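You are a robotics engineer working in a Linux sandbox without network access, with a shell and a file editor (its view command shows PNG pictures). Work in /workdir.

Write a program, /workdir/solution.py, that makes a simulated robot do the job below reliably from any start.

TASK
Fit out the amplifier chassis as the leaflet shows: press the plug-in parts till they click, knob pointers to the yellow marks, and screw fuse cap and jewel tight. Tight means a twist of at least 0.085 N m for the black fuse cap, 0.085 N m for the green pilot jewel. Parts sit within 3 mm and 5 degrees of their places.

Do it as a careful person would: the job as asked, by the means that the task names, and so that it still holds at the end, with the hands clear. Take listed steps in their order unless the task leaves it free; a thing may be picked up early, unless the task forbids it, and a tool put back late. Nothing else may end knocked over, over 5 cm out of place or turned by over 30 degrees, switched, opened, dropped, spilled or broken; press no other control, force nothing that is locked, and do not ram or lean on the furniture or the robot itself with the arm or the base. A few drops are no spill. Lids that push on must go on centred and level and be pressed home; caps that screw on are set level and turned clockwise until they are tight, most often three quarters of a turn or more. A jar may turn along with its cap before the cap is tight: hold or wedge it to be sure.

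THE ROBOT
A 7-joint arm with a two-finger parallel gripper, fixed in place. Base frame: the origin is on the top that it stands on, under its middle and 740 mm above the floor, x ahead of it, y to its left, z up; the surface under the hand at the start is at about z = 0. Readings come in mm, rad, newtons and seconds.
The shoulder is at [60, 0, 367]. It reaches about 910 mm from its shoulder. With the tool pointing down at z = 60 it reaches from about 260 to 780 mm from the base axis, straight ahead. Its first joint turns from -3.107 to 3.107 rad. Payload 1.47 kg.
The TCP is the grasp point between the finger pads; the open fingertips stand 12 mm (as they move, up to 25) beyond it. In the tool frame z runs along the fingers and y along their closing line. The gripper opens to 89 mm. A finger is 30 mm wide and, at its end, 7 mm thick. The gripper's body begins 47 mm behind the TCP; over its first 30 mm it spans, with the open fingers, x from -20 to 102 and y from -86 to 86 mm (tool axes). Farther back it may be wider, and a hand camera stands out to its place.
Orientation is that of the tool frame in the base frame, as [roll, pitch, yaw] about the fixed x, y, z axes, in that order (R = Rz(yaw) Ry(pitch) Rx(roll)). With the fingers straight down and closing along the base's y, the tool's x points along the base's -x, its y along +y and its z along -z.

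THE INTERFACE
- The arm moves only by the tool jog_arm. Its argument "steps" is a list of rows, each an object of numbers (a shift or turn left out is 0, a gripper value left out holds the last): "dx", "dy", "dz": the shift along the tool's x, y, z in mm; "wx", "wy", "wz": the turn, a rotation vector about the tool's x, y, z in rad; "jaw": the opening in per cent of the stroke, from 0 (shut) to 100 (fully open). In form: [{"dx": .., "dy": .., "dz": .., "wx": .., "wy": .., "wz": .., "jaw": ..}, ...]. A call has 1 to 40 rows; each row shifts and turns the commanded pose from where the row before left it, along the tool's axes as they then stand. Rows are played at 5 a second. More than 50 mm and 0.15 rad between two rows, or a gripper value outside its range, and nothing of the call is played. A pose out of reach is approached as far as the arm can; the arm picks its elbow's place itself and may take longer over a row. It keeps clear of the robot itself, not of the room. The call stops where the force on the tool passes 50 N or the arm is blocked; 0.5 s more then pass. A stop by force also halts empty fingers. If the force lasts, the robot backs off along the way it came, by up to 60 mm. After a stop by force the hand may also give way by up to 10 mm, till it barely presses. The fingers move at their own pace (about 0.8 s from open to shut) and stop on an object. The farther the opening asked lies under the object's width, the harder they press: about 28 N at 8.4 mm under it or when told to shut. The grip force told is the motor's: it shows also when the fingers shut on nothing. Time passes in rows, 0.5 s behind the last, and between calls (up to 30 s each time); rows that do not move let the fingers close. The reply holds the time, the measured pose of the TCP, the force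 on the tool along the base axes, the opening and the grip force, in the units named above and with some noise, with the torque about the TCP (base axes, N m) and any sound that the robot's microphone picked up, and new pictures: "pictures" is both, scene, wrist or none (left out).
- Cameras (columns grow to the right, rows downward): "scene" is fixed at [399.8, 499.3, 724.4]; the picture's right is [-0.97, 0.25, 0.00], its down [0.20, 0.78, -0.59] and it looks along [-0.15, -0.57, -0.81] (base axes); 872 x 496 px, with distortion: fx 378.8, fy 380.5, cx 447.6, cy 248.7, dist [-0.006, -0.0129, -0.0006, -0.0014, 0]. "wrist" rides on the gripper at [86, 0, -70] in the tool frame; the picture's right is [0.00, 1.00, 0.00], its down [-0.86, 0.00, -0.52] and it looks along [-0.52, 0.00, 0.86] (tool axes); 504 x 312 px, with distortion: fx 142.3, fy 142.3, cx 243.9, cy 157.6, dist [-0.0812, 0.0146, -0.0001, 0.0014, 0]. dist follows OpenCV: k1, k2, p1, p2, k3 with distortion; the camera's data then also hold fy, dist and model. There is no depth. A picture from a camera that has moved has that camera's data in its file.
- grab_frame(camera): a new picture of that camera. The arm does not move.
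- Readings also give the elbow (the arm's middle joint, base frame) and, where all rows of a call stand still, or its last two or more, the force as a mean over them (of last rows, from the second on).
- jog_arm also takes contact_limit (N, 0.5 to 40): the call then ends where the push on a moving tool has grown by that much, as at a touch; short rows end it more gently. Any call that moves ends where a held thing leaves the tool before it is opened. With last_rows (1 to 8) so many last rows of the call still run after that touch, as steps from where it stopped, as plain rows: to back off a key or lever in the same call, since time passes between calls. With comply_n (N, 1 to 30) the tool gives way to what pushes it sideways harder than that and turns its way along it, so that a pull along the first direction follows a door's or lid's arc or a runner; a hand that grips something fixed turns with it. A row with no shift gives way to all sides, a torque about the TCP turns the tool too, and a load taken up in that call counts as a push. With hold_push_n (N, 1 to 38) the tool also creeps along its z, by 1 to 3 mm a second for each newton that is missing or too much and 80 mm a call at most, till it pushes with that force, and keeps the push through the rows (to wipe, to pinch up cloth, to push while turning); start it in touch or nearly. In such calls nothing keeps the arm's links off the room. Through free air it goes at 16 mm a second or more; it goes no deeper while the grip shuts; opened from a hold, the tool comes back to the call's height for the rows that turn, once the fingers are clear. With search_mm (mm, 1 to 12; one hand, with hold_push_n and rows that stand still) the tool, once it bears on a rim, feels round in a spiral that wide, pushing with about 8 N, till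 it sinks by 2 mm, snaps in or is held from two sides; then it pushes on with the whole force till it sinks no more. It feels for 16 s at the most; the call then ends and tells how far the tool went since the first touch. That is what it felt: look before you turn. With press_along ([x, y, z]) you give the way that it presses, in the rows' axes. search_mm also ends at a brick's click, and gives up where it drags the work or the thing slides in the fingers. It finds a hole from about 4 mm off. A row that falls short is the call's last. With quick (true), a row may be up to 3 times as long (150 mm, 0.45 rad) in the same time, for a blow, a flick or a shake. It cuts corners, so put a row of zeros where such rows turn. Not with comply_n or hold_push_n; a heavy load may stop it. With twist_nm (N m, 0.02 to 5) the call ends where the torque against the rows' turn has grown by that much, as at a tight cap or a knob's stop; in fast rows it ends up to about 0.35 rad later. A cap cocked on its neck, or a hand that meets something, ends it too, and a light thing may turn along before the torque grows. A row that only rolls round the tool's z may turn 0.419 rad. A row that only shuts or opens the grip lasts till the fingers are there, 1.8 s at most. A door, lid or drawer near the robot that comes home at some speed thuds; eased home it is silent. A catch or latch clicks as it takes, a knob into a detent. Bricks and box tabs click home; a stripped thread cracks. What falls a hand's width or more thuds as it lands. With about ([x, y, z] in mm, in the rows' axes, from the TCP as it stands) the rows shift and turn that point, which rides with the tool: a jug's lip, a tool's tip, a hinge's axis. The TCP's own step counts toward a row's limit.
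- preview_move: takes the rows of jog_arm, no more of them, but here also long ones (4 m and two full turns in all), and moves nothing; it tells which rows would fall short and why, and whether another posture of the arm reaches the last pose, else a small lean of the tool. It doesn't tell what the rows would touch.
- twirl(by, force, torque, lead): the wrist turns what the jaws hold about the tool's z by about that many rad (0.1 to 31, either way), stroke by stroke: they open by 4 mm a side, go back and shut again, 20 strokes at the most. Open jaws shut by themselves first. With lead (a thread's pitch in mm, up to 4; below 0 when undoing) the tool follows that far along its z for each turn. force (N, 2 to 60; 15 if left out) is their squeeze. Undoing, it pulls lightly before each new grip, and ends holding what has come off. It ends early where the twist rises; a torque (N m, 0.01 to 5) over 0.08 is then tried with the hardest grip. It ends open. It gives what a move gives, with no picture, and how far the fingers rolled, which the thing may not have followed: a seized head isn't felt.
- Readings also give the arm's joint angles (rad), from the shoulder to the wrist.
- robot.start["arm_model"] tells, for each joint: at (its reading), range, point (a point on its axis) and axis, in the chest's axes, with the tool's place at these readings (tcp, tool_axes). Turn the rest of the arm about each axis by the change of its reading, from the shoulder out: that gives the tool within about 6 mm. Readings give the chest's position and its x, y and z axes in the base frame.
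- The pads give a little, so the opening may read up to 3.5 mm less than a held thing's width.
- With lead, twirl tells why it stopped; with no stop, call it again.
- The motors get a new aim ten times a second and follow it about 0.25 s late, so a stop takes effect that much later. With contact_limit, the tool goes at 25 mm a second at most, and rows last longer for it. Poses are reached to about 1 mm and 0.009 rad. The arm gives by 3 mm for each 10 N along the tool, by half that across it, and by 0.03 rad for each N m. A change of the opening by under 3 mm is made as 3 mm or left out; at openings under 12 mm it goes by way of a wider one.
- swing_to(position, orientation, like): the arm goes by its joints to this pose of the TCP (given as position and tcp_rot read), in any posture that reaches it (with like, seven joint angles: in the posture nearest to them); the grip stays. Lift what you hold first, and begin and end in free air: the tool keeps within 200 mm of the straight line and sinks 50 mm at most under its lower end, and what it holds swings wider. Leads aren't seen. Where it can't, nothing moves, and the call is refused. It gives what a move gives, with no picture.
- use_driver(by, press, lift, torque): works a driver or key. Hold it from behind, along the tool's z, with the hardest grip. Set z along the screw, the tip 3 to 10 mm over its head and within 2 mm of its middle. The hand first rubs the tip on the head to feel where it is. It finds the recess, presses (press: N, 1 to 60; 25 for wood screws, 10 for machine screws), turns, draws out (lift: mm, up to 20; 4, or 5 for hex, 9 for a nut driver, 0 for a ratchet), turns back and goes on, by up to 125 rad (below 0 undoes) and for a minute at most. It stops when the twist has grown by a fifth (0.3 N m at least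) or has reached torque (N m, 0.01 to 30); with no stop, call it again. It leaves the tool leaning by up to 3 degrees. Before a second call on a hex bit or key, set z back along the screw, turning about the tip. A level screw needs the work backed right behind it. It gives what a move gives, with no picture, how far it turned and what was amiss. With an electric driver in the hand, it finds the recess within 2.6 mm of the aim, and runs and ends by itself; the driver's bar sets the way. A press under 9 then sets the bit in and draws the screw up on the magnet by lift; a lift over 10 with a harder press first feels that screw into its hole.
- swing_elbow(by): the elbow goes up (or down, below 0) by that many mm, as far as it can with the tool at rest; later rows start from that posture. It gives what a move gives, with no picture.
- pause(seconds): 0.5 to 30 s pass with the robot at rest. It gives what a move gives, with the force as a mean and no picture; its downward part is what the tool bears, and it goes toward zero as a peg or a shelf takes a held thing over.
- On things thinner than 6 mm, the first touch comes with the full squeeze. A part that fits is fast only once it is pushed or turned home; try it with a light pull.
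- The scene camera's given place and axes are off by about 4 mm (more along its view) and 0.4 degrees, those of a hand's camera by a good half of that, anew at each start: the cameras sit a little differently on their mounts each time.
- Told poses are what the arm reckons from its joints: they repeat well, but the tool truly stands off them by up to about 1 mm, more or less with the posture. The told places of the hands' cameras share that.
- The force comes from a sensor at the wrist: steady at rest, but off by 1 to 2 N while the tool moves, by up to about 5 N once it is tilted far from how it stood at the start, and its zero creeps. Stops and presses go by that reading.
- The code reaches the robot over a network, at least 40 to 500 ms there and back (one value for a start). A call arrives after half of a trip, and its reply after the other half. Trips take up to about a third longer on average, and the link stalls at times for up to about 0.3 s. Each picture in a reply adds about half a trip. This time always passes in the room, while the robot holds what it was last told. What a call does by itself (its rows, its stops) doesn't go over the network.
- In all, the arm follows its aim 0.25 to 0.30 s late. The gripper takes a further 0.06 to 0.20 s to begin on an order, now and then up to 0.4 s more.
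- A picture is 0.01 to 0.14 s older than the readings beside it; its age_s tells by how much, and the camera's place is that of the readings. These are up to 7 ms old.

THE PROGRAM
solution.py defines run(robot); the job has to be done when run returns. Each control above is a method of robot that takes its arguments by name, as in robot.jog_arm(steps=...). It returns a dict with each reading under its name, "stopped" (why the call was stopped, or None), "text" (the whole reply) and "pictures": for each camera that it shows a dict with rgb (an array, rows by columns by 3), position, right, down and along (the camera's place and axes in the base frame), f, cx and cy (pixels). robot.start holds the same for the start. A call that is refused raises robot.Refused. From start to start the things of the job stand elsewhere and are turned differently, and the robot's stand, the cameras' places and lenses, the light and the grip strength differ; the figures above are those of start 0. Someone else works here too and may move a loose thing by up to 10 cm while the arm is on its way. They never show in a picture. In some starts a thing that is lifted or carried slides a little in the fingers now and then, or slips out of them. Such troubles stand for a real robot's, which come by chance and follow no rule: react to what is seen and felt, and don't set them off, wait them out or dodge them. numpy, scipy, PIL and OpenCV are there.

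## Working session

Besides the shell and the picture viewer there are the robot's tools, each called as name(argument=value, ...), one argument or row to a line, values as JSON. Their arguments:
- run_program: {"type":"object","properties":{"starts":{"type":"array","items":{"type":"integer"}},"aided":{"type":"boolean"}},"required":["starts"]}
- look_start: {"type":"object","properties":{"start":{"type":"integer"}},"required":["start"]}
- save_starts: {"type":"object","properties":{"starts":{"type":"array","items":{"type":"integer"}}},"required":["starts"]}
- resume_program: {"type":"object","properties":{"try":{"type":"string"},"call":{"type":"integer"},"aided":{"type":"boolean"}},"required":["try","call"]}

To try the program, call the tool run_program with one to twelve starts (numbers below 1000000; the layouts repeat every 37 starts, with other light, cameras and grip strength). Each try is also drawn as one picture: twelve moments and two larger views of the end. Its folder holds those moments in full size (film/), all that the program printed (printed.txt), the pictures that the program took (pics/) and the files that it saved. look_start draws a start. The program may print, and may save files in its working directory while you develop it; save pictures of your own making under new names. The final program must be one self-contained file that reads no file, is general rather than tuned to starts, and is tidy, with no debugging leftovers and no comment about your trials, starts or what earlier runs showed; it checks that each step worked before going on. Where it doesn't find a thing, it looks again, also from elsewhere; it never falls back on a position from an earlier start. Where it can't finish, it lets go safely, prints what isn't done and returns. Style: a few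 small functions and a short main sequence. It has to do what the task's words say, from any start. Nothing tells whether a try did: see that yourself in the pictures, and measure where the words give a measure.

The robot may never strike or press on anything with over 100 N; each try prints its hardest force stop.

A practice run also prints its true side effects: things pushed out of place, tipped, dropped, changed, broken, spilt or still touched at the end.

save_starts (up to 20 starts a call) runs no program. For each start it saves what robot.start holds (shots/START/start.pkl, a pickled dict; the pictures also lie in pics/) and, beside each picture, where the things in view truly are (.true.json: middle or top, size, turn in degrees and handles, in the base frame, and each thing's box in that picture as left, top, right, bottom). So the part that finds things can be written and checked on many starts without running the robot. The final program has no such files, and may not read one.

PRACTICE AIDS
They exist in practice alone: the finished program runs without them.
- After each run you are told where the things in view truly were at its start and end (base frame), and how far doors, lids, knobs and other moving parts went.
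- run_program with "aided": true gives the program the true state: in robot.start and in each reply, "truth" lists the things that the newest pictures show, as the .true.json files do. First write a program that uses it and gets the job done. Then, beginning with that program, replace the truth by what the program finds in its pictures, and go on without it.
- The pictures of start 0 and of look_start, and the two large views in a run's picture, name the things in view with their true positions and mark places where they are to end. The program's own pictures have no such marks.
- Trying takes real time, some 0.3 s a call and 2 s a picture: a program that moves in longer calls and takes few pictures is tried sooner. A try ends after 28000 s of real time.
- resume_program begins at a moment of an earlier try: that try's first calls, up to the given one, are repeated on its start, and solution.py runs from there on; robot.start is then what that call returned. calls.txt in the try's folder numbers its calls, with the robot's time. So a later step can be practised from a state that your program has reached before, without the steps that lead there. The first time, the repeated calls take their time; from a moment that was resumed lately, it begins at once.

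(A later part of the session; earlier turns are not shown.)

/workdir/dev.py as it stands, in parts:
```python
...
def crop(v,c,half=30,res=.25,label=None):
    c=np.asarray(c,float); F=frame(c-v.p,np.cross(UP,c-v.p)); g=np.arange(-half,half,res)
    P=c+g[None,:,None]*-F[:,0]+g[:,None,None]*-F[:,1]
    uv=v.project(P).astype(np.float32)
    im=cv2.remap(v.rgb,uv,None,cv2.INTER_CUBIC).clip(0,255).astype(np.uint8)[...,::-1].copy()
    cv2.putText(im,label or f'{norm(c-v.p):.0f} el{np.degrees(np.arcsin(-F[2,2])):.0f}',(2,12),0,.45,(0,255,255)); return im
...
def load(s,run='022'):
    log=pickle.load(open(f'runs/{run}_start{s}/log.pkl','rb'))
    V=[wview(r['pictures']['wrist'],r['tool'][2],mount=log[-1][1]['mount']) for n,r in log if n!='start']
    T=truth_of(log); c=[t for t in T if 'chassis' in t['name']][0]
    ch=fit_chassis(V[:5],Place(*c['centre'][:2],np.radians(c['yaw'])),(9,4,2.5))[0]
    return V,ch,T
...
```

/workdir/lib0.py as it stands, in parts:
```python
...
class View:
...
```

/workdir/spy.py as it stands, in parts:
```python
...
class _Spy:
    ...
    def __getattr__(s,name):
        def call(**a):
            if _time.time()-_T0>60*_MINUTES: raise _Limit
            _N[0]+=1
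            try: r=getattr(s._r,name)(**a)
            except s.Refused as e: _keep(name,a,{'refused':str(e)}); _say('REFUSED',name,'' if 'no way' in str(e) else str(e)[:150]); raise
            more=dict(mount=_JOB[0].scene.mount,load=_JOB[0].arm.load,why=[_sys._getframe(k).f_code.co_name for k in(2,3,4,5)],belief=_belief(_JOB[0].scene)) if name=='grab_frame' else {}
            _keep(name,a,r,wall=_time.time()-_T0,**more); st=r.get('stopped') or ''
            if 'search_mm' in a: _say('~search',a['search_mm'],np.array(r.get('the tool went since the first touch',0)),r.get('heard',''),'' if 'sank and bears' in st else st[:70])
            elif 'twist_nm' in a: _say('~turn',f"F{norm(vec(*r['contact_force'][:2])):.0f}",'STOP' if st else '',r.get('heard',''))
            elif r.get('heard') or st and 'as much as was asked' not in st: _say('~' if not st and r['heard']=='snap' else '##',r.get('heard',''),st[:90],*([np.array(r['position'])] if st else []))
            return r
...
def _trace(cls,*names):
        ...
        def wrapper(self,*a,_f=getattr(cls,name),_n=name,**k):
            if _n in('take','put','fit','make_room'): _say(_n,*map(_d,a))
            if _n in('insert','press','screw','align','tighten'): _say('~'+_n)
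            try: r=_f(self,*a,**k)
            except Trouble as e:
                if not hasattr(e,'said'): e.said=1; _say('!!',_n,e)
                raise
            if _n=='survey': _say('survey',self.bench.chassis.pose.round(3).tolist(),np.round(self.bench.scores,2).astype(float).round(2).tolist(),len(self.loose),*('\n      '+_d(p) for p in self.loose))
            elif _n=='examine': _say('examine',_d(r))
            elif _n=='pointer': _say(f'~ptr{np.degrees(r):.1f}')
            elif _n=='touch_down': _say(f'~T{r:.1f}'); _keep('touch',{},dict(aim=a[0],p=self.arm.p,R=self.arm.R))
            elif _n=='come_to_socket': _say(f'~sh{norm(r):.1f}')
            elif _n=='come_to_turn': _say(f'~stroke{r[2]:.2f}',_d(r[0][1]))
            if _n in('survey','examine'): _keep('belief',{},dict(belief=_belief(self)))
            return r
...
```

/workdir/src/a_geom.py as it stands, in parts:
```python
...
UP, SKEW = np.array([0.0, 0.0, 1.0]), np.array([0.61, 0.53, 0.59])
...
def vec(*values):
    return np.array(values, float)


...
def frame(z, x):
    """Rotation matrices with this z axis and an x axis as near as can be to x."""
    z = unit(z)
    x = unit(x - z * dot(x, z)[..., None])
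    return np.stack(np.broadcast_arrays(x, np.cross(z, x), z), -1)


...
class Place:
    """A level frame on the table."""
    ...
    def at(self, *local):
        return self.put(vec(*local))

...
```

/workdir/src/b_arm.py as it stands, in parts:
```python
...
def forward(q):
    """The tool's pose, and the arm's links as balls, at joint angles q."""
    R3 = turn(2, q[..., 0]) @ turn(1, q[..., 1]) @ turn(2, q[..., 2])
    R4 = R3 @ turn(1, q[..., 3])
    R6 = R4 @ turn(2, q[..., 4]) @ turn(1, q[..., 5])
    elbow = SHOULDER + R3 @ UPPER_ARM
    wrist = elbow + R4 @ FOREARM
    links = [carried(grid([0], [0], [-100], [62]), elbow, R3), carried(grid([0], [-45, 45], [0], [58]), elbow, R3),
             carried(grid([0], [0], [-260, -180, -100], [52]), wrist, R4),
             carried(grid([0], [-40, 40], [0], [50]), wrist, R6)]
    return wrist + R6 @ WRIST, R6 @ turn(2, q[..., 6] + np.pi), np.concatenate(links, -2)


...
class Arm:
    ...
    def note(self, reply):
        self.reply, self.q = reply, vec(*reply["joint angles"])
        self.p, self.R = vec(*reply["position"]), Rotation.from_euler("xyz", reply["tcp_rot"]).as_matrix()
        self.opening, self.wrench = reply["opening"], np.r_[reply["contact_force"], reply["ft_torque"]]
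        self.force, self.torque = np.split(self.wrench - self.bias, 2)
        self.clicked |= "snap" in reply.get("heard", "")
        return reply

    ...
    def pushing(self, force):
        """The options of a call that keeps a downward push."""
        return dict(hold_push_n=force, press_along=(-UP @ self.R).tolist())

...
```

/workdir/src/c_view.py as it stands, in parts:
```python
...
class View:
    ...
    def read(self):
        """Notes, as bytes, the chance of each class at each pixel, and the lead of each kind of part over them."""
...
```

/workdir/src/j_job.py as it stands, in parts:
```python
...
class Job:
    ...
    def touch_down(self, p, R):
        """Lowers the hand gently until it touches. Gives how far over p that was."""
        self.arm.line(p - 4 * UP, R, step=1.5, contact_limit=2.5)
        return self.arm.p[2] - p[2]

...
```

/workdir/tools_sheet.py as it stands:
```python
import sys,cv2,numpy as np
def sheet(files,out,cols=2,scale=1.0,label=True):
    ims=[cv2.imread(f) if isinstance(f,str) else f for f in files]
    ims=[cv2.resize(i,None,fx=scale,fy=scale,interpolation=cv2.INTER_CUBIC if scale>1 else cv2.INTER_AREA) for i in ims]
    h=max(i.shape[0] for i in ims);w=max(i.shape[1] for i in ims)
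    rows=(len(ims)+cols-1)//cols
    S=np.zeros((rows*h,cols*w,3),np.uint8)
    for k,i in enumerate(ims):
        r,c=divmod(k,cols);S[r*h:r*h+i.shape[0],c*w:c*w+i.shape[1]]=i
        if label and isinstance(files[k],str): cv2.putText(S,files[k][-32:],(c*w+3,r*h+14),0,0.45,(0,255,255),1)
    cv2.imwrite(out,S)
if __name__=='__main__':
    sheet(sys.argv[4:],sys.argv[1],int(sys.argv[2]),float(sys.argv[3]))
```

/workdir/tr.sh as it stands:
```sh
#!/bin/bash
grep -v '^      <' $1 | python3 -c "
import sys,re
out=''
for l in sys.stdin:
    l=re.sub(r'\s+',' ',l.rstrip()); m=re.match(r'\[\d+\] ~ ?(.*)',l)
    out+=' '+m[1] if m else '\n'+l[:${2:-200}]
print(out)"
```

```bash
cd /workdir; tail -qn1 runs/030_*/trace.txt; ./tr.sh runs/030_start1/trace.txt 150 | grep -v '^\[[0-9]*\] examine' | cut -c1-420
```

```text
[690] end 24 min, cpu 128 s, rss 222 MB
[899] end 32 min, cpu 64 s, rss 222 MB
[815] end 32 min, cpu 96 s, rss 419 MB
[834] end 29 min, cpu 118 s, rss 354 MB
[752] end 25 min, cpu 94 s, rss 222 MB
[905] end 32 min, cpu 98 s, rss 234 MB
[734] end 27 min, cpu 79 s, rss 231 MB
[927] end 32 min, cpu 105 s, rss 231 MB
[896] end 32 min, cpu 107 s, rss 238 MB
[762] end 27 min, cpu 106 s, rss 222 MB

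[0] fit [knob (-155, -70)]
[51] survey [255.554, 81.373, 4.653] [0.91, 0.88, 0.43] 19
[58] take <knob [258.2 445.2 27.5] up s0.49 v1.8> (lean -0 w22.5 o40 s0.0 h6 r1.1) [258.2 445.2 49. ] tilt0 insert sh0.7 T13.5 search 3 [ 0.4 -1.2 -12. ] align ptr-25.7 sh0.7 stroke-0.45 tilt0 turn F0 ptr0.2 press T2.0 1.8/5 1.6/12 1.5/17 1.4/24 snap 0.5/30
[112] fit [knob (-100, -70)]
[125] take <knob [236.9 383.3 27.5] up s0.57 v2.2> (lean -0 w22.5 o40 s0.0 h6 r1.1) [236.9 383.3 49. ] tilt0 insert
[137] REFUSED swing_to
[138] REFUSED swing_to sh1.1 T13.7 search 3 [ 0.2 0.5 -10.9] align ptr179.7 sh0.6 stroke3.14 tilt0 turn F7 ptr-2.7 sh0.8 stroke-0.05 tilt0 turn F1 ptr-0.4 press T2.1 1.9/7 1.6/14 1.4/21 snap 0.4/25
[195] fit [link plug (152, -10)]
[202] take <link plug [ 255.7 -174.6 23.5] up s0.77 v1.8> (lean -0 w24.0 o36 s0.0 h13 r1.4) [ 255.7 -174.6 48.9] tilt0 insert sh1.4 T7.7 search 3 [-3.1 -0.3 -3.1] -0.1/9 -0.7/16 snap -4.1/12
[228] fit [fuse (152, -70)]
[235] take <fuse [ 196.4 -173.4 21. ] up s0.36 v0.4> (lean -14 w6.4 o18 s0.0 h24 r2.0) [ 193. -178.3 52.5] tilt14 insert
[246] REFUSED swing_to
[247] REFUSED swing_to
[250] REFUSED swing_to sh1.0 T16.5 search 3 [-1.1 -0.7 -0.1] press T0.4 0.4/6 0.1/14
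[269] fit [fuse cap (152, -70)]
[276] take <fuse cap [ 332.3 -307.4 28.3] [-1.0, 0.09, 0.0] s0.56 v2.2> (lean 75 w20.6 o33 s-2.5 h17 r2.0) [ 323.3 -306.6 49.9] tilt15
[285] put <fuse cap [ 156.2 -413.6 14. ] up s1.00 v0.0> (lean 75 w20.6 o33 s-2.5 h17 r2.0) [ 138.6 -423.8 26.9] tilt68
[286] REFUSED swing_to T-0.8
[311] take <fuse cap [ 154.6 -416.2 14. ] up s0.67 v0.3> (lean -14 w20.6 o33 s0.0 h12 r1.4) [ 148.6 -417.3 36.2] tilt14 insert
[322] REFUSED swing_to
[324] REFUSED swing_to
[327] REFUSED swing_to
[328] REFUSED swing_to sh1.0 T8.0 search 3 [-0.1 0. -0.1] screw sh0.0
[345] !! come_to_turn the fingers met something at the fuse cap screw sh0.0
[354] !! come_to_turn the fingers met something at the fuse cap screw sh0.0
[363] !! come_to_turn the fingers met something at the fuse cap
[363] fit [pilot bulb (85, -70)]
[371] take <pilot bulb [ 196.5 -231.1 18. ] up s0.11 v2.1> (lean -14 w10.7 o23 s7.5 h18 r4.5) [ 197.3 -229.8 48.1] tilt14 insert sh1.3 T11.4 search 3 [0.6 2. 0.1] -0.2/8 press T3.1 2.7/6 2.4/11 1.7/17 1.5/24(d2.0) 1.4/31(d1.9) 1.3/39(d1.9) 1.3/47(d1.9)
[405] fit [jewel (85, -70)]
[412] take <jewel [ 196.4 -287.1 32.5] up s0.65 v1.7> (lean -14 w24.8 o37 s0.0 h10 r1.7) [ 191. -289.8 52.2] tilt14 insert
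[423] REFUSED swing_to
[424] REFUSED swing_to sh1.1 T4.8 search 3 [ 4.2 2.2 -2.9] screw sh1.5 stroke-2.00 tilt14 turn F5 turn F6 turn F8 turn F9 turn F9 turn F9 turn F10 turn F10 turn F12 turn F1 STOP tighten 6 8 9 10 8 10 12 13 T1.8
[499] !! screw the jewel jams screw sh1.4
[505] !! come_to_turn the fingers met something at the jewel screw sh1.6 stroke-2.00 tilt14 turn F1 STOP tighten 16 T2.1
[528] !! screw the jewel jams
[528] fit [knob (-45, -70)]
[534] take <knob [276.3 308.7 27.5] up s0.57 v1.8> (lean -0 w22.5 o40 s0.0 h6 r1.1) [276.3 308.7 49. ] tilt0 insert
[545] REFUSED swing_to
[547] REFUSED swing_to
[549] REFUSED swing_to
[552] REFUSED swing_to
[554] REFUSED swing_to sh1.0 T17.3 search 3 [ 2.9 -0.1 -13. ] align ptr-88.2 sh0.6 stroke-1.54 tilt0 turn F6 ptr1.2 press T1.8 1.6/8 1.3/18 1.4/23 snap 0.3/30
[595] fit [knob (10, -70)]
[647] survey [255.549, 81.368, 4.654] [0.92, 0.89, 0.42] 12
[654] take <knob [129.9 373.7 9.5] up s0.60 v1.7> (lean -0 w22.5 o40 s0.0 h6 r1.1) [129.9 373.7 31. ] tilt0 insert
[665] REFUSED swing_to
[666] REFUSED swing_to sh0.8 T13.7 search 3 [1. 0.4 0.3] align ptr-1.5 press T2.3 2.1/8 1.4/18 snap 0.4/23
[690] end 24 min, cpu 128 s, rss 222 MB
```

```bash
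cd /workdir; export OMP_NUM_THREADS=1 OPENBLAS_NUM_THREADS=1; cat >> dev.py <<'E'
def spy(run):
    f=open(glob.glob(f'/workdir/runs/{run.replace("_","_start")}/spy.pk')[0],'rb'); L=[]
    try:
        while True: L.append(pickle.load(f))
    except (EOFError,pickle.UnpicklingError): return L
def pose(r): return vec(*r['position']),Rotation.from_euler('xyz',r['tcp_rot']).as_matrix()
def picview(r):
    pic=dict(r['pictures']['wrist']); pic['rgb']=cv2.imdecode(pic['rgb'],1); v=View(pic,r.get('mount',np.zeros(6))); return v
E
cat > calls.py <<'E'
from dev import *
L=spy(sys.argv[1]); a,b=int(sys.argv[2]),int(sys.argv[3])
for i,n,g,r in L:
    if a<=i<=b and n not in('touch','belief'):
        if 'position' not in r: print(i,n,r.get('refused','')[:30],np.round(g.get('position',0)),np.round(g.get('like',0),2)); continue
        p,R=pose(r); print(i,n[:5],len(g.get('steps',[])) or '',*[f'{k[:5]}={v}' for k,v in g.items() if k in('contact_limit','hold_push_n','search_mm','twist_nm')],p,f'tilt{np.degrees(np.arccos(-R[2,2])):.0f} yaw{np.degrees(np.arctan2(R[1,0],R[0,0])):.0f}','F',r['contact_force'],'op',r['opening'],(r.get('stopped') or '')[:60].replace('the force on the tool changed by as much as was asked','touch'),r.get('heard',''),*([np.round(r['joint angles'],2),np.round(g['like'],2) if np.abs(np.array(g['like'])-r['joint angles']).max()>.1 else ''] if n=='swing_to' else []))
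E
cat > moved.py <<'E'
from dev import *
for run in sys.argv[1:]:
    last=None; out=[]
    for i,n,g,r in spy(run):
        for t in r.get('truth',[]):
            if 'chassis' in t['name']:
                c=np.r_[t['centre'][:2],t['yaw']]
                if last is not None and np.abs(c-last).max()>0.8: out.append(f'{j}-{i}:{c-last}')
                if last is None or np.abs(c-last).max()>0.8: last=c
                j=i
    print(run,*out)
E
python3 moved.py 030_{1,2,3,4,5,7,10,13,18,24}; grep -h '##' runs/030_*/trace.txt | cut -c1-150; for s in 3 4; do grep -B3 'passed its limit at 1' runs/030_start$s/trace.txt | head -4|cut -c1-150; done
```

```text
030_1
030_2 701-702:[ 28. -16.  -7.]
030_3 95-96:[ 0.  0. -1.] 125-126:[1. 0. 0.] 168-169:[ 1. -1.  0.]
030_4 236-237:[ 2. -1.  1.] 255-256:[-1.  0. -1.] 259-260:[-1.  1.  0.] 469-470:[ 3.  1. -1.] 605-606:[1. 0. 0.] 622-623:[ 2.  1. -1.] 647-648:[-2. -4.  1.] 731-732:[25.  8. -6.]
030_5 79-80:[ 7.  3. -2.] 124-125:[ 1.  0. -1.] 196-197:[1. 1. 0.] 439-440:[ 0. -1.  0.] 447-448:[ 3. -1.  1.] 455-456:[-2.  0. -1.] 517-518:[-1.  0.  0.] 668-669:[-1.  0.  0.]
030_7 82-83:[ 2.  1. -1.] 137-138:[ 5.  3. -1.] 507-508:[1. 0. 0.] 622-623:[ 6.  2. -2.] 739-740:[ 8.  3. -2.]
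030_10
030_13 294-295:[0. 0. 1.] 487-488:[ 0.  0. -1.]
030_18 259-260:[0. 0. 1.] 284-285:[ 0. -1.  0.] 463-464:[ 0.  0. -1.]
030_24 902-903:[1. 1. 0.]
[161] ##  stopped in row 1: the held thing left the tool; the commanded pose is now the measured one [137.6 290.7  76.9]
[747] ##  stopped in row 3: the held thing left the tool; the commanded pose is now the measured one [165.4 296.4  50.2]
[169] ##  the force on the tool passed its limit at 115 N (the readings are from after the stop); th [335.8  11.4  98.4]
[732] ##  the force on the tool passed its limit at 143 N (the readings are from after the stop); th [197.8 357.3  89.9]
[160] ~search 3 [ -0.4   0.4 -11. ]  
[163] ~align
[167] ~ptr33.6
[169] ##  the force on the tool passed its limit at 115 N (the readings are from after the stop); th [335.8  11.4  98.4]
[722] ~search 3 [ 5.9 -0.5 -9.6]  
[725] ~align
[730] ~ptr42.2
[732] ##  the force on the tool passed its limit at 143 N (the readings are from after the stop); th [197.8 357.3  89.9]
```

```bash
cd /workdir; export OMP_NUM_THREADS=1 OPENBLAS_NUM_THREADS=1; python3 calls.py 030_3 163 170; python3 calls.py 030_3 93 97;  python3 calls.py 030_4 728 733; python3 calls.py 030_2 698 703; python3 calls.py 030_5 76 81
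```

```text
163 jog_a 5 [363.3  11.5 234.8] tilt0 yaw-120 F [0.1, -0.1, 0.3] op 39.7  
164 jog_a 1 [363.5  11.5 234.7] tilt0 yaw-120 F [0.0, 0.0, 0.4] op 88.3  
165 swing  [336.7  64.  115.6] tilt8 yaw-56 F [0.2, -0.2, 0.4] op 88.3   [ 0.03 -0.05  0.24  2.83 -0.23  0.45  1.47] 
166 swing  [305.5  44.9  68.4] tilt12 yaw-30 F [0.0, 0.0, 0.3] op 88.3   [-0.12  0.14  0.29  2.85 -0.46  0.36  1.14] 
167 grab_frame  0 0
168 jog_a 1 [305.7  44.8  68.5] tilt12 yaw-31 F [0.2, 0.0, 0.3] op 40.0  
169 swing  [335.8  11.4  98.4] tilt12 yaw-34 F [0.1, -0.1, 0.3] op 40.0 the force on the tool passed its limit at 115 N (the reading  [-0.16  0.03  0.25  2.83 -0.45  0.43  1.11] [-0.1  -0.21  0.02  2.77 -0.44  0.6   1.06]
170 jog_a 1 [335.5  11.7  98.3] tilt12 yaw-34 F [0.1, 0.1, 0.2] op 88.7  
93 swing  [401.7 114.6  46.7] tilt16 yaw-90 F [0.2, -0.2, 0.6] op 88.7   [ 0.43  0.41 -0.04  2.49 -0.62  0.42  2.55] 
94 grab_frame  0 0
95 jog_a 1 [401.8 114.6  47. ] tilt16 yaw-90 F [0.1, -0.2, 0.3] op 40.0  
96 swing  [401.3  52.7 235.2] tilt0 yaw-75 F [0.1, 0.0, 0.4] op 40.0   [ 0.41 -0.3  -0.26  2.62 -0.1   0.81  1.54] 
97 jog_a 5 [401.9  51.9 127.3] tilt0 yaw-75 F [0.2, -0.1, 0.3] op 40.0  
728 swing  [ 88.6 393.3 115.1] tilt19 yaw44 F [-0.2, -0.4, 0.1] op 88.7   [ 1.13  0.2   0.38  2.57 -1.09  0.39  1.77] 
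729 swing  [135.7 323.5  47.3] tilt16 yaw-0 F [-0.5, -0.2, 0.3] op 88.7   [ 1.1   0.36  0.22  2.61 -1.28  0.36  2.56] 
730 grab_frame  0 0
731 jog_a 1 [135.5 323.7  47.3] tilt16 yaw0 F [-0.5, -0.1, 0.4] op 40.0  
732 swing  [197.8 357.3  89.9] tilt20 yaw-14 F [0.0, -0.3, 0.3] op 40.0 the force on the tool passed its limit at 143 N (the reading  [ 1.03  0.27  0.22  2.54 -1.1   0.44  2.49] [ 0.95  0.04  0.08  2.38 -0.64  0.59  2.34]
733 jog_a 1 [197.3 357.8  90.2] tilt20 yaw-14 F [-0.5, -0.3, 0.3] op 88.7  
698 swing  [262.7  86.5 101.8] tilt11 yaw-50 F [0.0, 0.1, -0.4] op 88.8   [ 0.26  0.32  0.47  2.55  2.57 -0.52 -1.01] 
699 swing  [223.2  37.2  59.8] tilt20 yaw-58 F [0.3, -0.2, 0.1] op 88.8   [ 0.18  0.54  0.38  2.54  2.55 -0.52 -1.  ] 
700 grab_frame  0 0
701 jog_a 1 [223.2  37.1  59.6] tilt20 yaw-58 F [0.3, -0.2, -0.3] op 39.6  
702 swing  [260.1 -19.3 235.1] tilt0 yaw-60 F [0.0, -0.1, -0.1] op 39.6   [ 1.3  -0.7  -0.99  2.67  2.46 -1.02 -1.25] 
703 jog_a 5 [260.9 -20.9 127.4] tilt0 yaw-60 F [-0.1, 0.3, 0.2] op 39.6  
76 swing  [ 82.3 339.2  70. ] tilt14 yaw30 F [0.2, -0.3, -0.1] op 88.7   [ 1.02  0.3   0.47  2.62 -1.13  0.42  2.04] 
77 swing  [137.3 332.5  46.8] tilt16 yaw0 F [-0.1, -0.1, 0.4] op 88.7   [ 0.98  0.39  0.35  2.57 -1.29  0.41  2.55] 
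78 grab_frame  0 0
79 jog_a 1 [137.  332.5  47. ] tilt16 yaw0 F [-0.1, 0.1, 0.1] op 40.5  
80 swing  [292.5 372.2 246.9] tilt34 yaw-25 F [0.3, -0.7, -0.3] op 40.5   [ 1.01 -0.1   0.17  2.5  -0.92  0.66  2.27] 
81 swing  [199.8 334.1 235.6] tilt0 yaw-45 F [0.4, 0.0, 0.2] op 40.5   [ 1.11 -0.22  0.07  2.56  0.02  0.8   1.94] 
```

```bash
cd /workdir; sed -i "s/m=re.match(r'\\\\\[\\\\d+\\\\\] ~ ?(.\*)',l)/m=re.match(r'\\\\[\\\\d+\\\\] ~ ?(.*)',l.replace('REFUSED swing_to','~R'))/" tr.sh; for s in 2 3 4 5 7 10 13 18 24; do echo "== $s"; ./tr.sh runs/030_start$s/trace.txt 150 | grep -E 'insert' | grep -E '<(fuse|link|pilot|jewel)' | sed -E 's/take <([a-z ]*)\[[^>]* (s[0-9.-]*) v[^>]*> \(lean (-?[0-9]*) w[^ ]* o[^ ]* (s[^ ]* h[0-9]*)[^)]*\).*insert/\1\2 L\3 \4/; s/ R//g; s/(turn F[0-9]* ){3,}/turns /g' | cut -c1-260; done
```

```text
== 2
[60] link plug s0.69 L-0 s0.0 h13 sh0.0 T6.8 search 3 [ 0.9 -0.9 -1.4] 0.0/8 -0.2/16 -0.9/20 snap -3.7/17
[102] fuse s0.24 L-0 s0.0 h24 sh0.0 T17.7 search 3 [-0.5 -1.5 -0.3] press T0.5 0.3/7 0.0/16
[196] pilot bulb s0.14 L-0 s0.0 h16 sh0.0 T4.8 -1.4/0 -1.8/5 -1.9/9 press T2.1 1.9/7 1.7/12 1.5/21 1.3/30 snap 0.3/36
[236] jewel s0.69 L-0 s0.0 h10 sh0.7 T5.0 search 3 [-0.4 0.7 -1.3] screw sh0.6 stroke-2.00 tilt0 turns turn F27
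== 3
[240] link plug s0.72 L-0 s0.0 h13 sh0.0 T8.6 search 3 [ 0.6 1.5 -1.3] T8.1 search 5 [-0.4 2.5 -2.3] -0.6/16(d1.8) snap -2.8/14(d2.3)
[273] fuse s0.18 L-0 s0.0 h24 sh0.0 T18.2 search 3 [ -1. 3.3 -18.6] press T0.8 0.6/7 0.4/15
[331] fuse cap s0.59 L-0 s0.0 h12 sh0.5 T6.6 search 3 [-0.1 -0.2 -0.1] screw sh0.3 stroke-2.00 tilt0 turns STOP tighten 7 8 9 9 10 10 10 11 12 13 T0.6
[425] pilot bulb s0.15 L-0 s0.0 h16 sh1.1 T2.3 -0.2/7 press T2.4 2.0/7 1.7/15 snap 0.5/19
[461] jewel s0.51 L-0 s0.0 h10 sh1.1 T5.6 search 3 [ 0.1 -0.3 -0.4] T5.4 search 5 [-0.6 1.4 -0.3]
[497] jewel s0.68 L-0 s0.0 h10 sh2.0 T3.9 screw sh2.1 stroke-2.00 tilt0 turns STOP tighten 5 6 6 8 7 10 10 10 6 7 4 5 2 2 -6 -5 12 11 12 11 9 9 11 13 T0.9
== 4
[61] link plug s0.69 L-0 s0.0 h13 sh1.4 T5.6 -0.1/6 -1.5/11 -2.2/15 snap -5.1/12
[91] fuse s0.45 L-14 s0.0 h24 sh2.0 T17.9 search 3 [-1.6 0.7 -0.3] press T0.7 0.5/8 0.4/18
[202] fuse cap s0.52 L-14 s0.0 h12 sh0.0 T8.4 search 3 [-1.3 0. -5. ] screw sh1.3 stroke-2.00 tilt0 turns STOP tighten 6 6 4 3 3 4 6 6 3 12 4 9 13 T0.4
[301] pilot bulb s0.25 L-14 s7.5 h18 sh1.8 T1.6 -0.1/6 -0.2/10 press T2.5 2.2/6 1.9/13 1.4/20 snap 0.6/25
[341] jewel s0.66 L-0 s0.0 h10 sh2.1 T3.2 screw sh1.5 stroke-2.00 tilt0 turns STOP tighten 7 8 6 8 8 9 9 12 11 9 11 12 10 13 T0.6
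== 5
[258] link plug s0.74 L-0 s0.0 h13 sh0.0 T7.5 search 3 [-0.7 6.8 -2. ] 0.0/8 -0.8/15 -1.6/20 snap -4.2/17
[291] fuse s0.20 L-0 s0.0 h24 sh0.0 T9.5 press T-4.5
[400] fuse cap s0.69 L-0 s0.0 h12 sh0.7 T8.9 search 3 [-1.5 0.9 -4.8] screw sh0.3 stroke-2.00 tilt0 turns STOP tighten -2 2 2 2 3 3 -0 -1 -0 1 -0 1 1 1 -0 2 -0 2 1 2 2 -1 2 -1 2 -2 1 0 -1 2 -1 1 1 -2 -1 3 2 -0 2 0 turns STOP tighten 5 4 9 5 10 5 5 10 13 T0.2
[557] pilot bulb s0.25 L-0 s0.0 h16 sh1.7 T11.1 search 3 [ 1.7 -2. 0.1] -0.3/11 press T2.1 1.8/8 1.6/19 1.5/23 snap 0.5/29
[596] jewel s0.71 L-0 s0.0 h10 sh1.7 T3.7 screw sh1.2 stroke-2.00 tilt0 turns turn F6
== 7
[160] link plug s0.72 L-0 s0.0 h13 sh0.0 T7.7 search 3 [-1.1 4.3 -3.1] 0.0/7 -0.2/14 -0.9/19 snap -4.1/15
[213] fuse s0.26 L-14 s0.0 h24 sh0.0 T18.2 search 3 [-2.8 -3. -9.4] press T-5.0
[428] pilot bulb s0.26 L-14 s7.5 h18 sh0.2 T11.5 search 3 [-3.2 -1.7 0. ] -0.3/5 -0.5/8 press T1.8 1.5/6 1.5/13 snap 0.5/17
[489] jewel s0.72 L-0 s0.0 h10 sh0.5 T4.0 screw sh0.5 stroke-2.00 tilt0 turns STOP tighten 7 9 9 8 9 12 13 T0.4
== 10
[58] link plug s0.77 L-0 s0.0 h13 sh0.0 T7.8 search 3 [ 0.9 -6. -2.5] 0.2/7 0.1/15 -0.1/22 -0.4/26(d1.8) press T8.1
[156] fuse s0.15 L-22 s0.0 h24 sh0.8 T18.6 search 3 [ -2.8 0.9 -18.2] press T-1.5 -1.7/6 -2.0/14
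[214] fuse cap s0.68 L-14 s-2.5 h10 sh0.0 T9.1 search 3 [-3.4 -0.3 -5.7] screw sh0.0 stroke-0.70 tilt14 turns STOP tighten -2 -2 -2 -2 -1 -3 -2 2 -3 2 1 -4 -0 -0 0 1 1 -0 -0 -2 1 -1 1 2 3 -0 -1 -1 1 -0 2 -1 -0 1 4 turn F2 STOP tighten 2 3 2 3 2 2 2 2 3 2 3 2 2
[766] pilot bulb s0.12 L-0 s0.0 h16 sh0.2 T12.1 search 3 [ -3. 0.2 -11.3] snap
[792] jewel s0.75 L-0 s0.0 h10 sh0.2 T4.2 screw sh0.4 stroke-1.20 tilt0 turns STOP tighten 9 11 10 11 12 12 14 T0.6
== 13
[178] link plug s0.76 L-0 s0.0 h13 sh1.1 T6.5 search 3 [-1.3 -1.5 -1.7] 0.0/10 -0.2/20 -2.1/16 snap -3.5/21
[212] fuse s0.42 L-14 s0.0 h24 sh0.8 T17.1 search 3 [ 0.5 -2.4 -0.3] press T-0.3 -0.7/7 -0.8/12 -0.8/15
[275] fuse cap s0.71 L-14 s0.0 h12 sh0.5 T8.7 search 3 [-1.2 -0.6 -4.9] screw sh0.0
[605] pilot bulb s0.13 L-14 s7.5 h18 sh0.1 T9.7 search 3 [ 1.2 -1.2 0.2] -0.2/9 press T2.1 1.8/7 1.6/12 1.2/19(d1.5) 1.1/26(d2.2) snap 0.1/30(d2.2)
[647] jewel s0.74 L-14 s0.0 h10 sh0.1 T3.9 screw sh1.0 stroke-2.00 tilt14 turns STOP tighten 3 5 7 7 6 8 9 9 8 12 15 T1.6
== 18
[58] link plug s0.76 L-0 s0.0 h13 sh0.0 T7.7 search 3 [-1.3 -1.4 -3.9] -0.1/10 -1.7/12 snap -2.9/18
[90] fuse s0.45 L-0 s0.0 h24 sh0.0 T18.1 search 3 [ -0.4 0.2 -16.8] press T0.3 0.2/8 0.0/17
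[146] fuse cap s0.57 L-0 s0.0 h12 sh0.0 T14.6 search 3 0 T12.6 search 5 0
[244] fuse cap s0.58 L-0 s0.0 h12 sh0.0 T8.8 search 3 [ 0.4 0.7 -4.7] screw sh1.0 stroke-2.00 tilt0 turns STOP tighten -1 -2 1 0 1 4 -1 1 5 10 11 6 5 9 11 8 11 12 10 9 9 8 11 10 10 20 T0.3
[353] pilot bulb s0.16 L-14 s7.5 h18 sh0.0 T8.7 search 3 [ 0.2 3.5 -0.1] -0.3/8 press T2.4 1.9/6 1.5/12 0.7/17(d2.2) 0.6/23(d2.2) 0.6/32(d2.0) 0.5/40(d2.0) 0.5/48(d2.1)
[399] jewel s0.66 L-14 s0.0 h10 sh0.6 T6.2 search 3 [ 2.6 -0.1 -3. ] screw sh0.4 stroke-2.00 tilt14 turns STOP tighten 14 T1.4
== 24
[60] link plug s0.72 L-0 s0.0 h13 sh0.4 T5.7 -0.5/5 -1.5/11 -2.5/15 snap -5.1/13
[90] fuse s0.33 L-22 s-7.5 h22 sh0.0 T17.1 search 3 [-0.6 0.6 -0.8] press T-0.3 -0.1/15
[149] fuse cap s0.69 L-14 s0.0 h12 sh0.6 T9.1 search 3 [-2.9 -0.1 -5.8] screw sh0.0
[749] pilot bulb s0.12 L-14 s7.5 h18 sh0.2 T4.7 -1.9/0 -3.1/4 -3.2/8 press T1.7 1.4/6 1.0/11(d1.8) snap 0.2/15(d1.8)
[791] jewel s0.68 L-14 s0.0 h10 sh0.5 T4.0 screw sh0.4 stroke-2.00 tilt14 turns STOP tighten 13 T1.5
```

```bash
cd /workdir; export OMP_NUM_THREADS=1 OPENBLAS_NUM_THREADS=1; cat > aim.py <<'E'
from dev import *
import re
np.set_printoptions(precision=1)
rows={}
for d in sorted(glob.glob(f'runs/{sys.argv[1]}_*')):
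    run=d[5:].replace('start',''); L=spy(run); tr=open(d+'/trace.txt').read()
    fits=[(int(a),b) for a,b in re.findall(r'\[(\d+)\] fit \[([a-z ]*) ',tr)]
    for i in map(int,re.findall(r'\[(\d+)\] ~insert',tr)):
        k=next((k for k,x in enumerate(L) if x[0]>i and x[1]=='touch'),None)
        if k is None: continue
        T=L[k][3]; name=[b for a,b in fits if a<=i][-1]
        j=next(j for j in range(k,len(L)) if 'jaw' in L[j][2].get('steps',[{}])[0])
        r=next(L[m][3] for m in range(j-1,0,-1) if 'position' in L[m][3]); p,R=pose(r)
        F=frame(UP,R[:,0]); e=(p-T['aim'])@F; e0=(T['p']-T['aim'])@F
        if e[2]<8: rows.setdefault(name,[]).append(f"{run[4:]}:({e[0]:.1f},{e[1]:.1f})")
        rows.setdefault('touch',[]).append(e0[:2])
print(np.std(rows['touch'],0),np.abs(rows.pop('touch')).max(0))
for k,v in rows.items(): print(k,*v)
E
python3 aim.py 030; python3 calls.py 030_10 69 80; python3 calls.py 030_1 340 346;  python3 calls.py 030_13 296 303
```

```text
[0.6 0.5] [1.5 1.2]
knob 1:(-0.4,-1.0) 1:(-0.0,1.6) 1:(2.3,1.2) 1:(-0.8,-1.8) 13:(-0.5,0.5) 13:(1.5,-0.1) 13:(1.9,-0.3) 18:(-0.1,1.1) 18:(-0.2,-0.4) 18:(1.9,1.1) 2:(0.1,-1.2) 2:(0.7,-1.2) 2:(2.1,0.1) 2:(1.4,0.3) 24:(-0.2,-0.4) 3:(-1.6,-0.8) 3:(-0.5,0.5) 3:(0.0,-0.7) 3:(1.5,0.8) 4:(-1.4,-0.2) 4:(-5.9,3.1) 4:(-5.2,-2.7) 4:(1.4,-0.7) 5:(-0.6,-1.3) 5:(2.3,-0.6) 5:(0.1,1.5) 7:(-0.7,-0.2) 7:(-1.1,0.2) 7:(-2.3,1.1) 7:(0.4,0.1)
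link plug 1:(-2.0,1.5) 10:(4.6,-1.8) 13:(1.7,0.1) 18:(1.3,-0.9) 2:(0.2,0.6) 24:(0.8,-0.1) 3:(-0.0,-1.1) 4:(1.3,-0.3) 5:(-4.3,-4.0) 7:(-0.6,-4.3)
fuse 1:(-0.1,-0.8) 10:(-2.7,0.5) 13:(1.6,-2.8) 18:(0.6,-0.0) 2:(0.9,1.4) 24:(-0.9,-1.0) 3:(-2.8,-1.5) 4:(-1.5,1.5)
fuse cap 1:(0.9,0.4) 10:(-3.4,0.5) 13:(-0.5,-0.6) 18:(106.7,335.8) 18:(-1.2,-1.1) 24:(-2.0,-0.2) 3:(-0.4,0.6) 4:(0.3,1.0) 5:(2.5,0.1)
pilot bulb 1:(3.0,1.8) 10:(-2.0,0.3) 13:(1.0,-0.9) 18:(-1.4,1.9) 2:(-0.9,1.1) 24:(-0.3,-0.1) 3:(0.3,0.9) 4:(-0.7,-0.4) 5:(2.3,1.7) 7:(3.1,1.9)
jewel 1:(3.6,0.2) 10:(0.1,-0.2) 13:(0.5,-0.8) 18:(1.3,0.0) 2:(-0.9,0.6) 24:(1.3,-0.2) 3:(255.5,100.7) 3:(-0.6,-0.7) 4:(-0.2,-0.3) 5:(0.2,0.6) 7:(1.4,-0.3)
69 jog_a 8 [258.6 -73.5  90.5] tilt0 yaw-94 F [0.2, -0.3, 0.1] op 23.7  
70 jog_a 6 [258.3 -73.  235.8] tilt0 yaw-94 F [0.2, -0.3, 0.0] op 23.7  
71 swing  [247.7  29.3 235. ] tilt0 yaw-45 F [0.3, -0.1, -0.1] op 23.7   [ 1.68  1.04 -2.12  2.76 -2.26 -1.26  2.81] 
72 jog_a 5 [221.6  24.9 132.8] tilt0 yaw-45 F [0.3, -0.4, 0.0] op 23.7  
73 grab_frame  0 0
74 jog_a 2 [223.   24.9 132.6] tilt0 yaw-45 F [0.3, -0.3, -0.2] op 23.7  
75 jog_a 31 conta=2.5 [222.9  24.7  98.2] tilt0 yaw-45 F [0.2, -0.3, 0.0] op 23.7 stopped in row 25: the force on the tool changed by as much  
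76 jog_a 8 searc=3 hold_=11 [223.7  18.9  95.7] tilt3 yaw-45 F [0.2, -0.4, 0.8] op 23.7 stopped in row 8: it sank and bears again, or is held from t 
77 jog_a 3 [224.1  19.8  95.9] tilt1 yaw-45 F [0.8, 2.3, 7.2] op 23.7  
78 jog_a 3 [224.1  20.1  95.8] tilt1 yaw-45 F [-0.3, 2.9, 15.0] op 23.7  
79 jog_a 3 [224.2  20.3  95.6] tilt0 yaw-45 F [2.2, 2.6, 22.2] op 23.7  
80 jog_a 3 [224.3  20.6  95.3] tilt0 yaw-45 F [1.7, 0.3, 26.4] op 23.7  
340 jog_a 1 [226.7 -89.9 234.9] tilt14 yaw1 F [-0.1, -0.1, 0.1] op 32.8  
341 swing  [223.7 -83.8 234.8] tilt14 yaw60 F [0.1, 0.1, 0.4] op 32.8   [ 1.59  0.71 -2.12  2.66 -2.7  -0.91  1.16] 
342 jog_a 5 [180.5 -60.5 139.4] tilt14 yaw60 F [0.0, 0.5, 0.2] op 32.8  
343 grab_frame  0 0
344 jog_a 2 [179.9 -61.3 139.5] tilt14 yaw60 F [-0.1, 0.6, 0.0] op 32.8  
345 jog_a 11 conta=5 [179.4 -61.  130.6] tilt14 yaw60 F [0.3, 0.3, 0.5] op 32.8  
346 jog_a 1 [179.4 -61.  130.6] tilt14 yaw60 F [0.1, 0.3, 0.4] op 32.8  
296 jog_a 1 [183.1 -24.1 100.4] tilt15 yaw0 F [0.4, -0.2, 0.3] op 32.5  
297 jog_a 8 [182.7 -24.  139.6] tilt15 yaw0 F [0.4, -0.2, 0.0] op 32.5  
298 jog_a 5 [233.7 -32.9 235.1] tilt15 yaw0 F [0.4, -0.2, 0.2] op 32.5  
299 jog_a 1 [233.6 -33.  235. ] tilt15 yaw0 F [0.3, -0.2, 0.2] op 32.5  
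300 swing  [230.6 -25.6 234.6] tilt14 yaw60 F [0.4, 0.4, 0.3] op 32.5   [ 1.9   0.62 -2.09  2.64 -2.78 -0.94  1.56] 
301 jog_a 5 [181.1 -17.9 140. ] tilt14 yaw60 F [0.1, 0.0, 0.3] op 32.5  
302 grab_frame  0 0
303 jog_a 2 [181.3 -18.1 139. ] tilt14 yaw60 F [0.1, -0.2, 0.3] op 32.5  
```

```bash
cd /workdir; export OMP_NUM_THREADS=1 OPENBLAS_NUM_THREADS=1; cat > t9.py <<'E'
from dev import *
import re
rows=[]
for run in ['030_1','030_3','030_10','030_13','030_24']:
    L=spy(run); tr=open(f'runs/{run.replace("_","_start")}/trace.txt').read(); fits=[(int(a),b,eval(c)) for a,b,c in re.findall(r'\[(\d+)\] fit \[([a-z ]*) (\(.*\))\]',tr)]
    seen={}; 
    for i,n,a,r in L:
        if n=='grab_frame' and r['why'][1]=='come_to_socket':
            _,name,xy=[f for f in fits if f[0]<=i][-1]; key=(name,r['why'][2])
            if key in seen: continue
            v=picview(r); c=Place(*r['belief'][2]).at(*xy,62); seen[key]=crop(v,c,26,.4,f'{run[4:]} {name[:8]}')
    rows.append(np.hstack([seen.get(k,np.zeros((130,130,3),np.uint8)) for k in [('link plug','insert'),('fuse','insert'),('fuse cap','insert'),('fuse cap','come_to_turn'),('pilot bulb','insert'),('jewel','insert'),('jewel','come_to_turn'),('knob','insert'),('knob','come_to_turn')]]))
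cv2.imwrite('v/a.png',np.vstack(rows))
E
python3 t9.py
```

```text
(no output)
```

View /workdir/v/a.png

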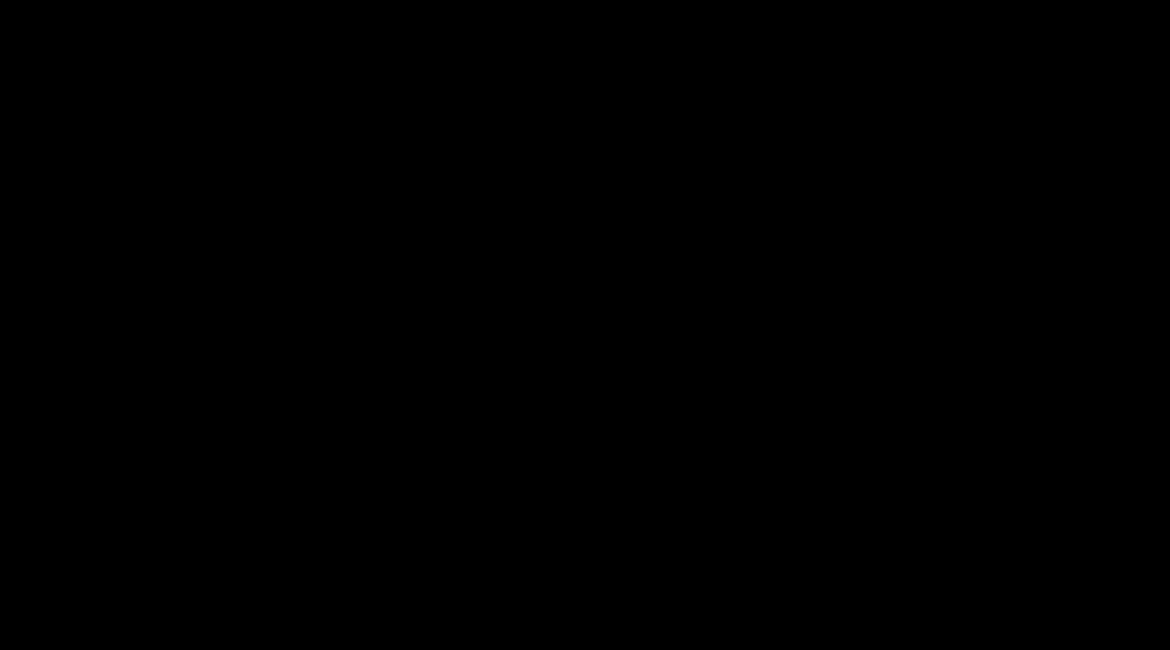

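```bash
cd /workdir; export OMP_NUM_THREADS=1 OPENBLAS_NUM_THREADS=1; sed -i "s/r\['why'\]\[1\]=='come_to_socket'/r['why'][0]=='come_to_socket'/" t9.py; python3 t9.py
```

```text
(no output)
```

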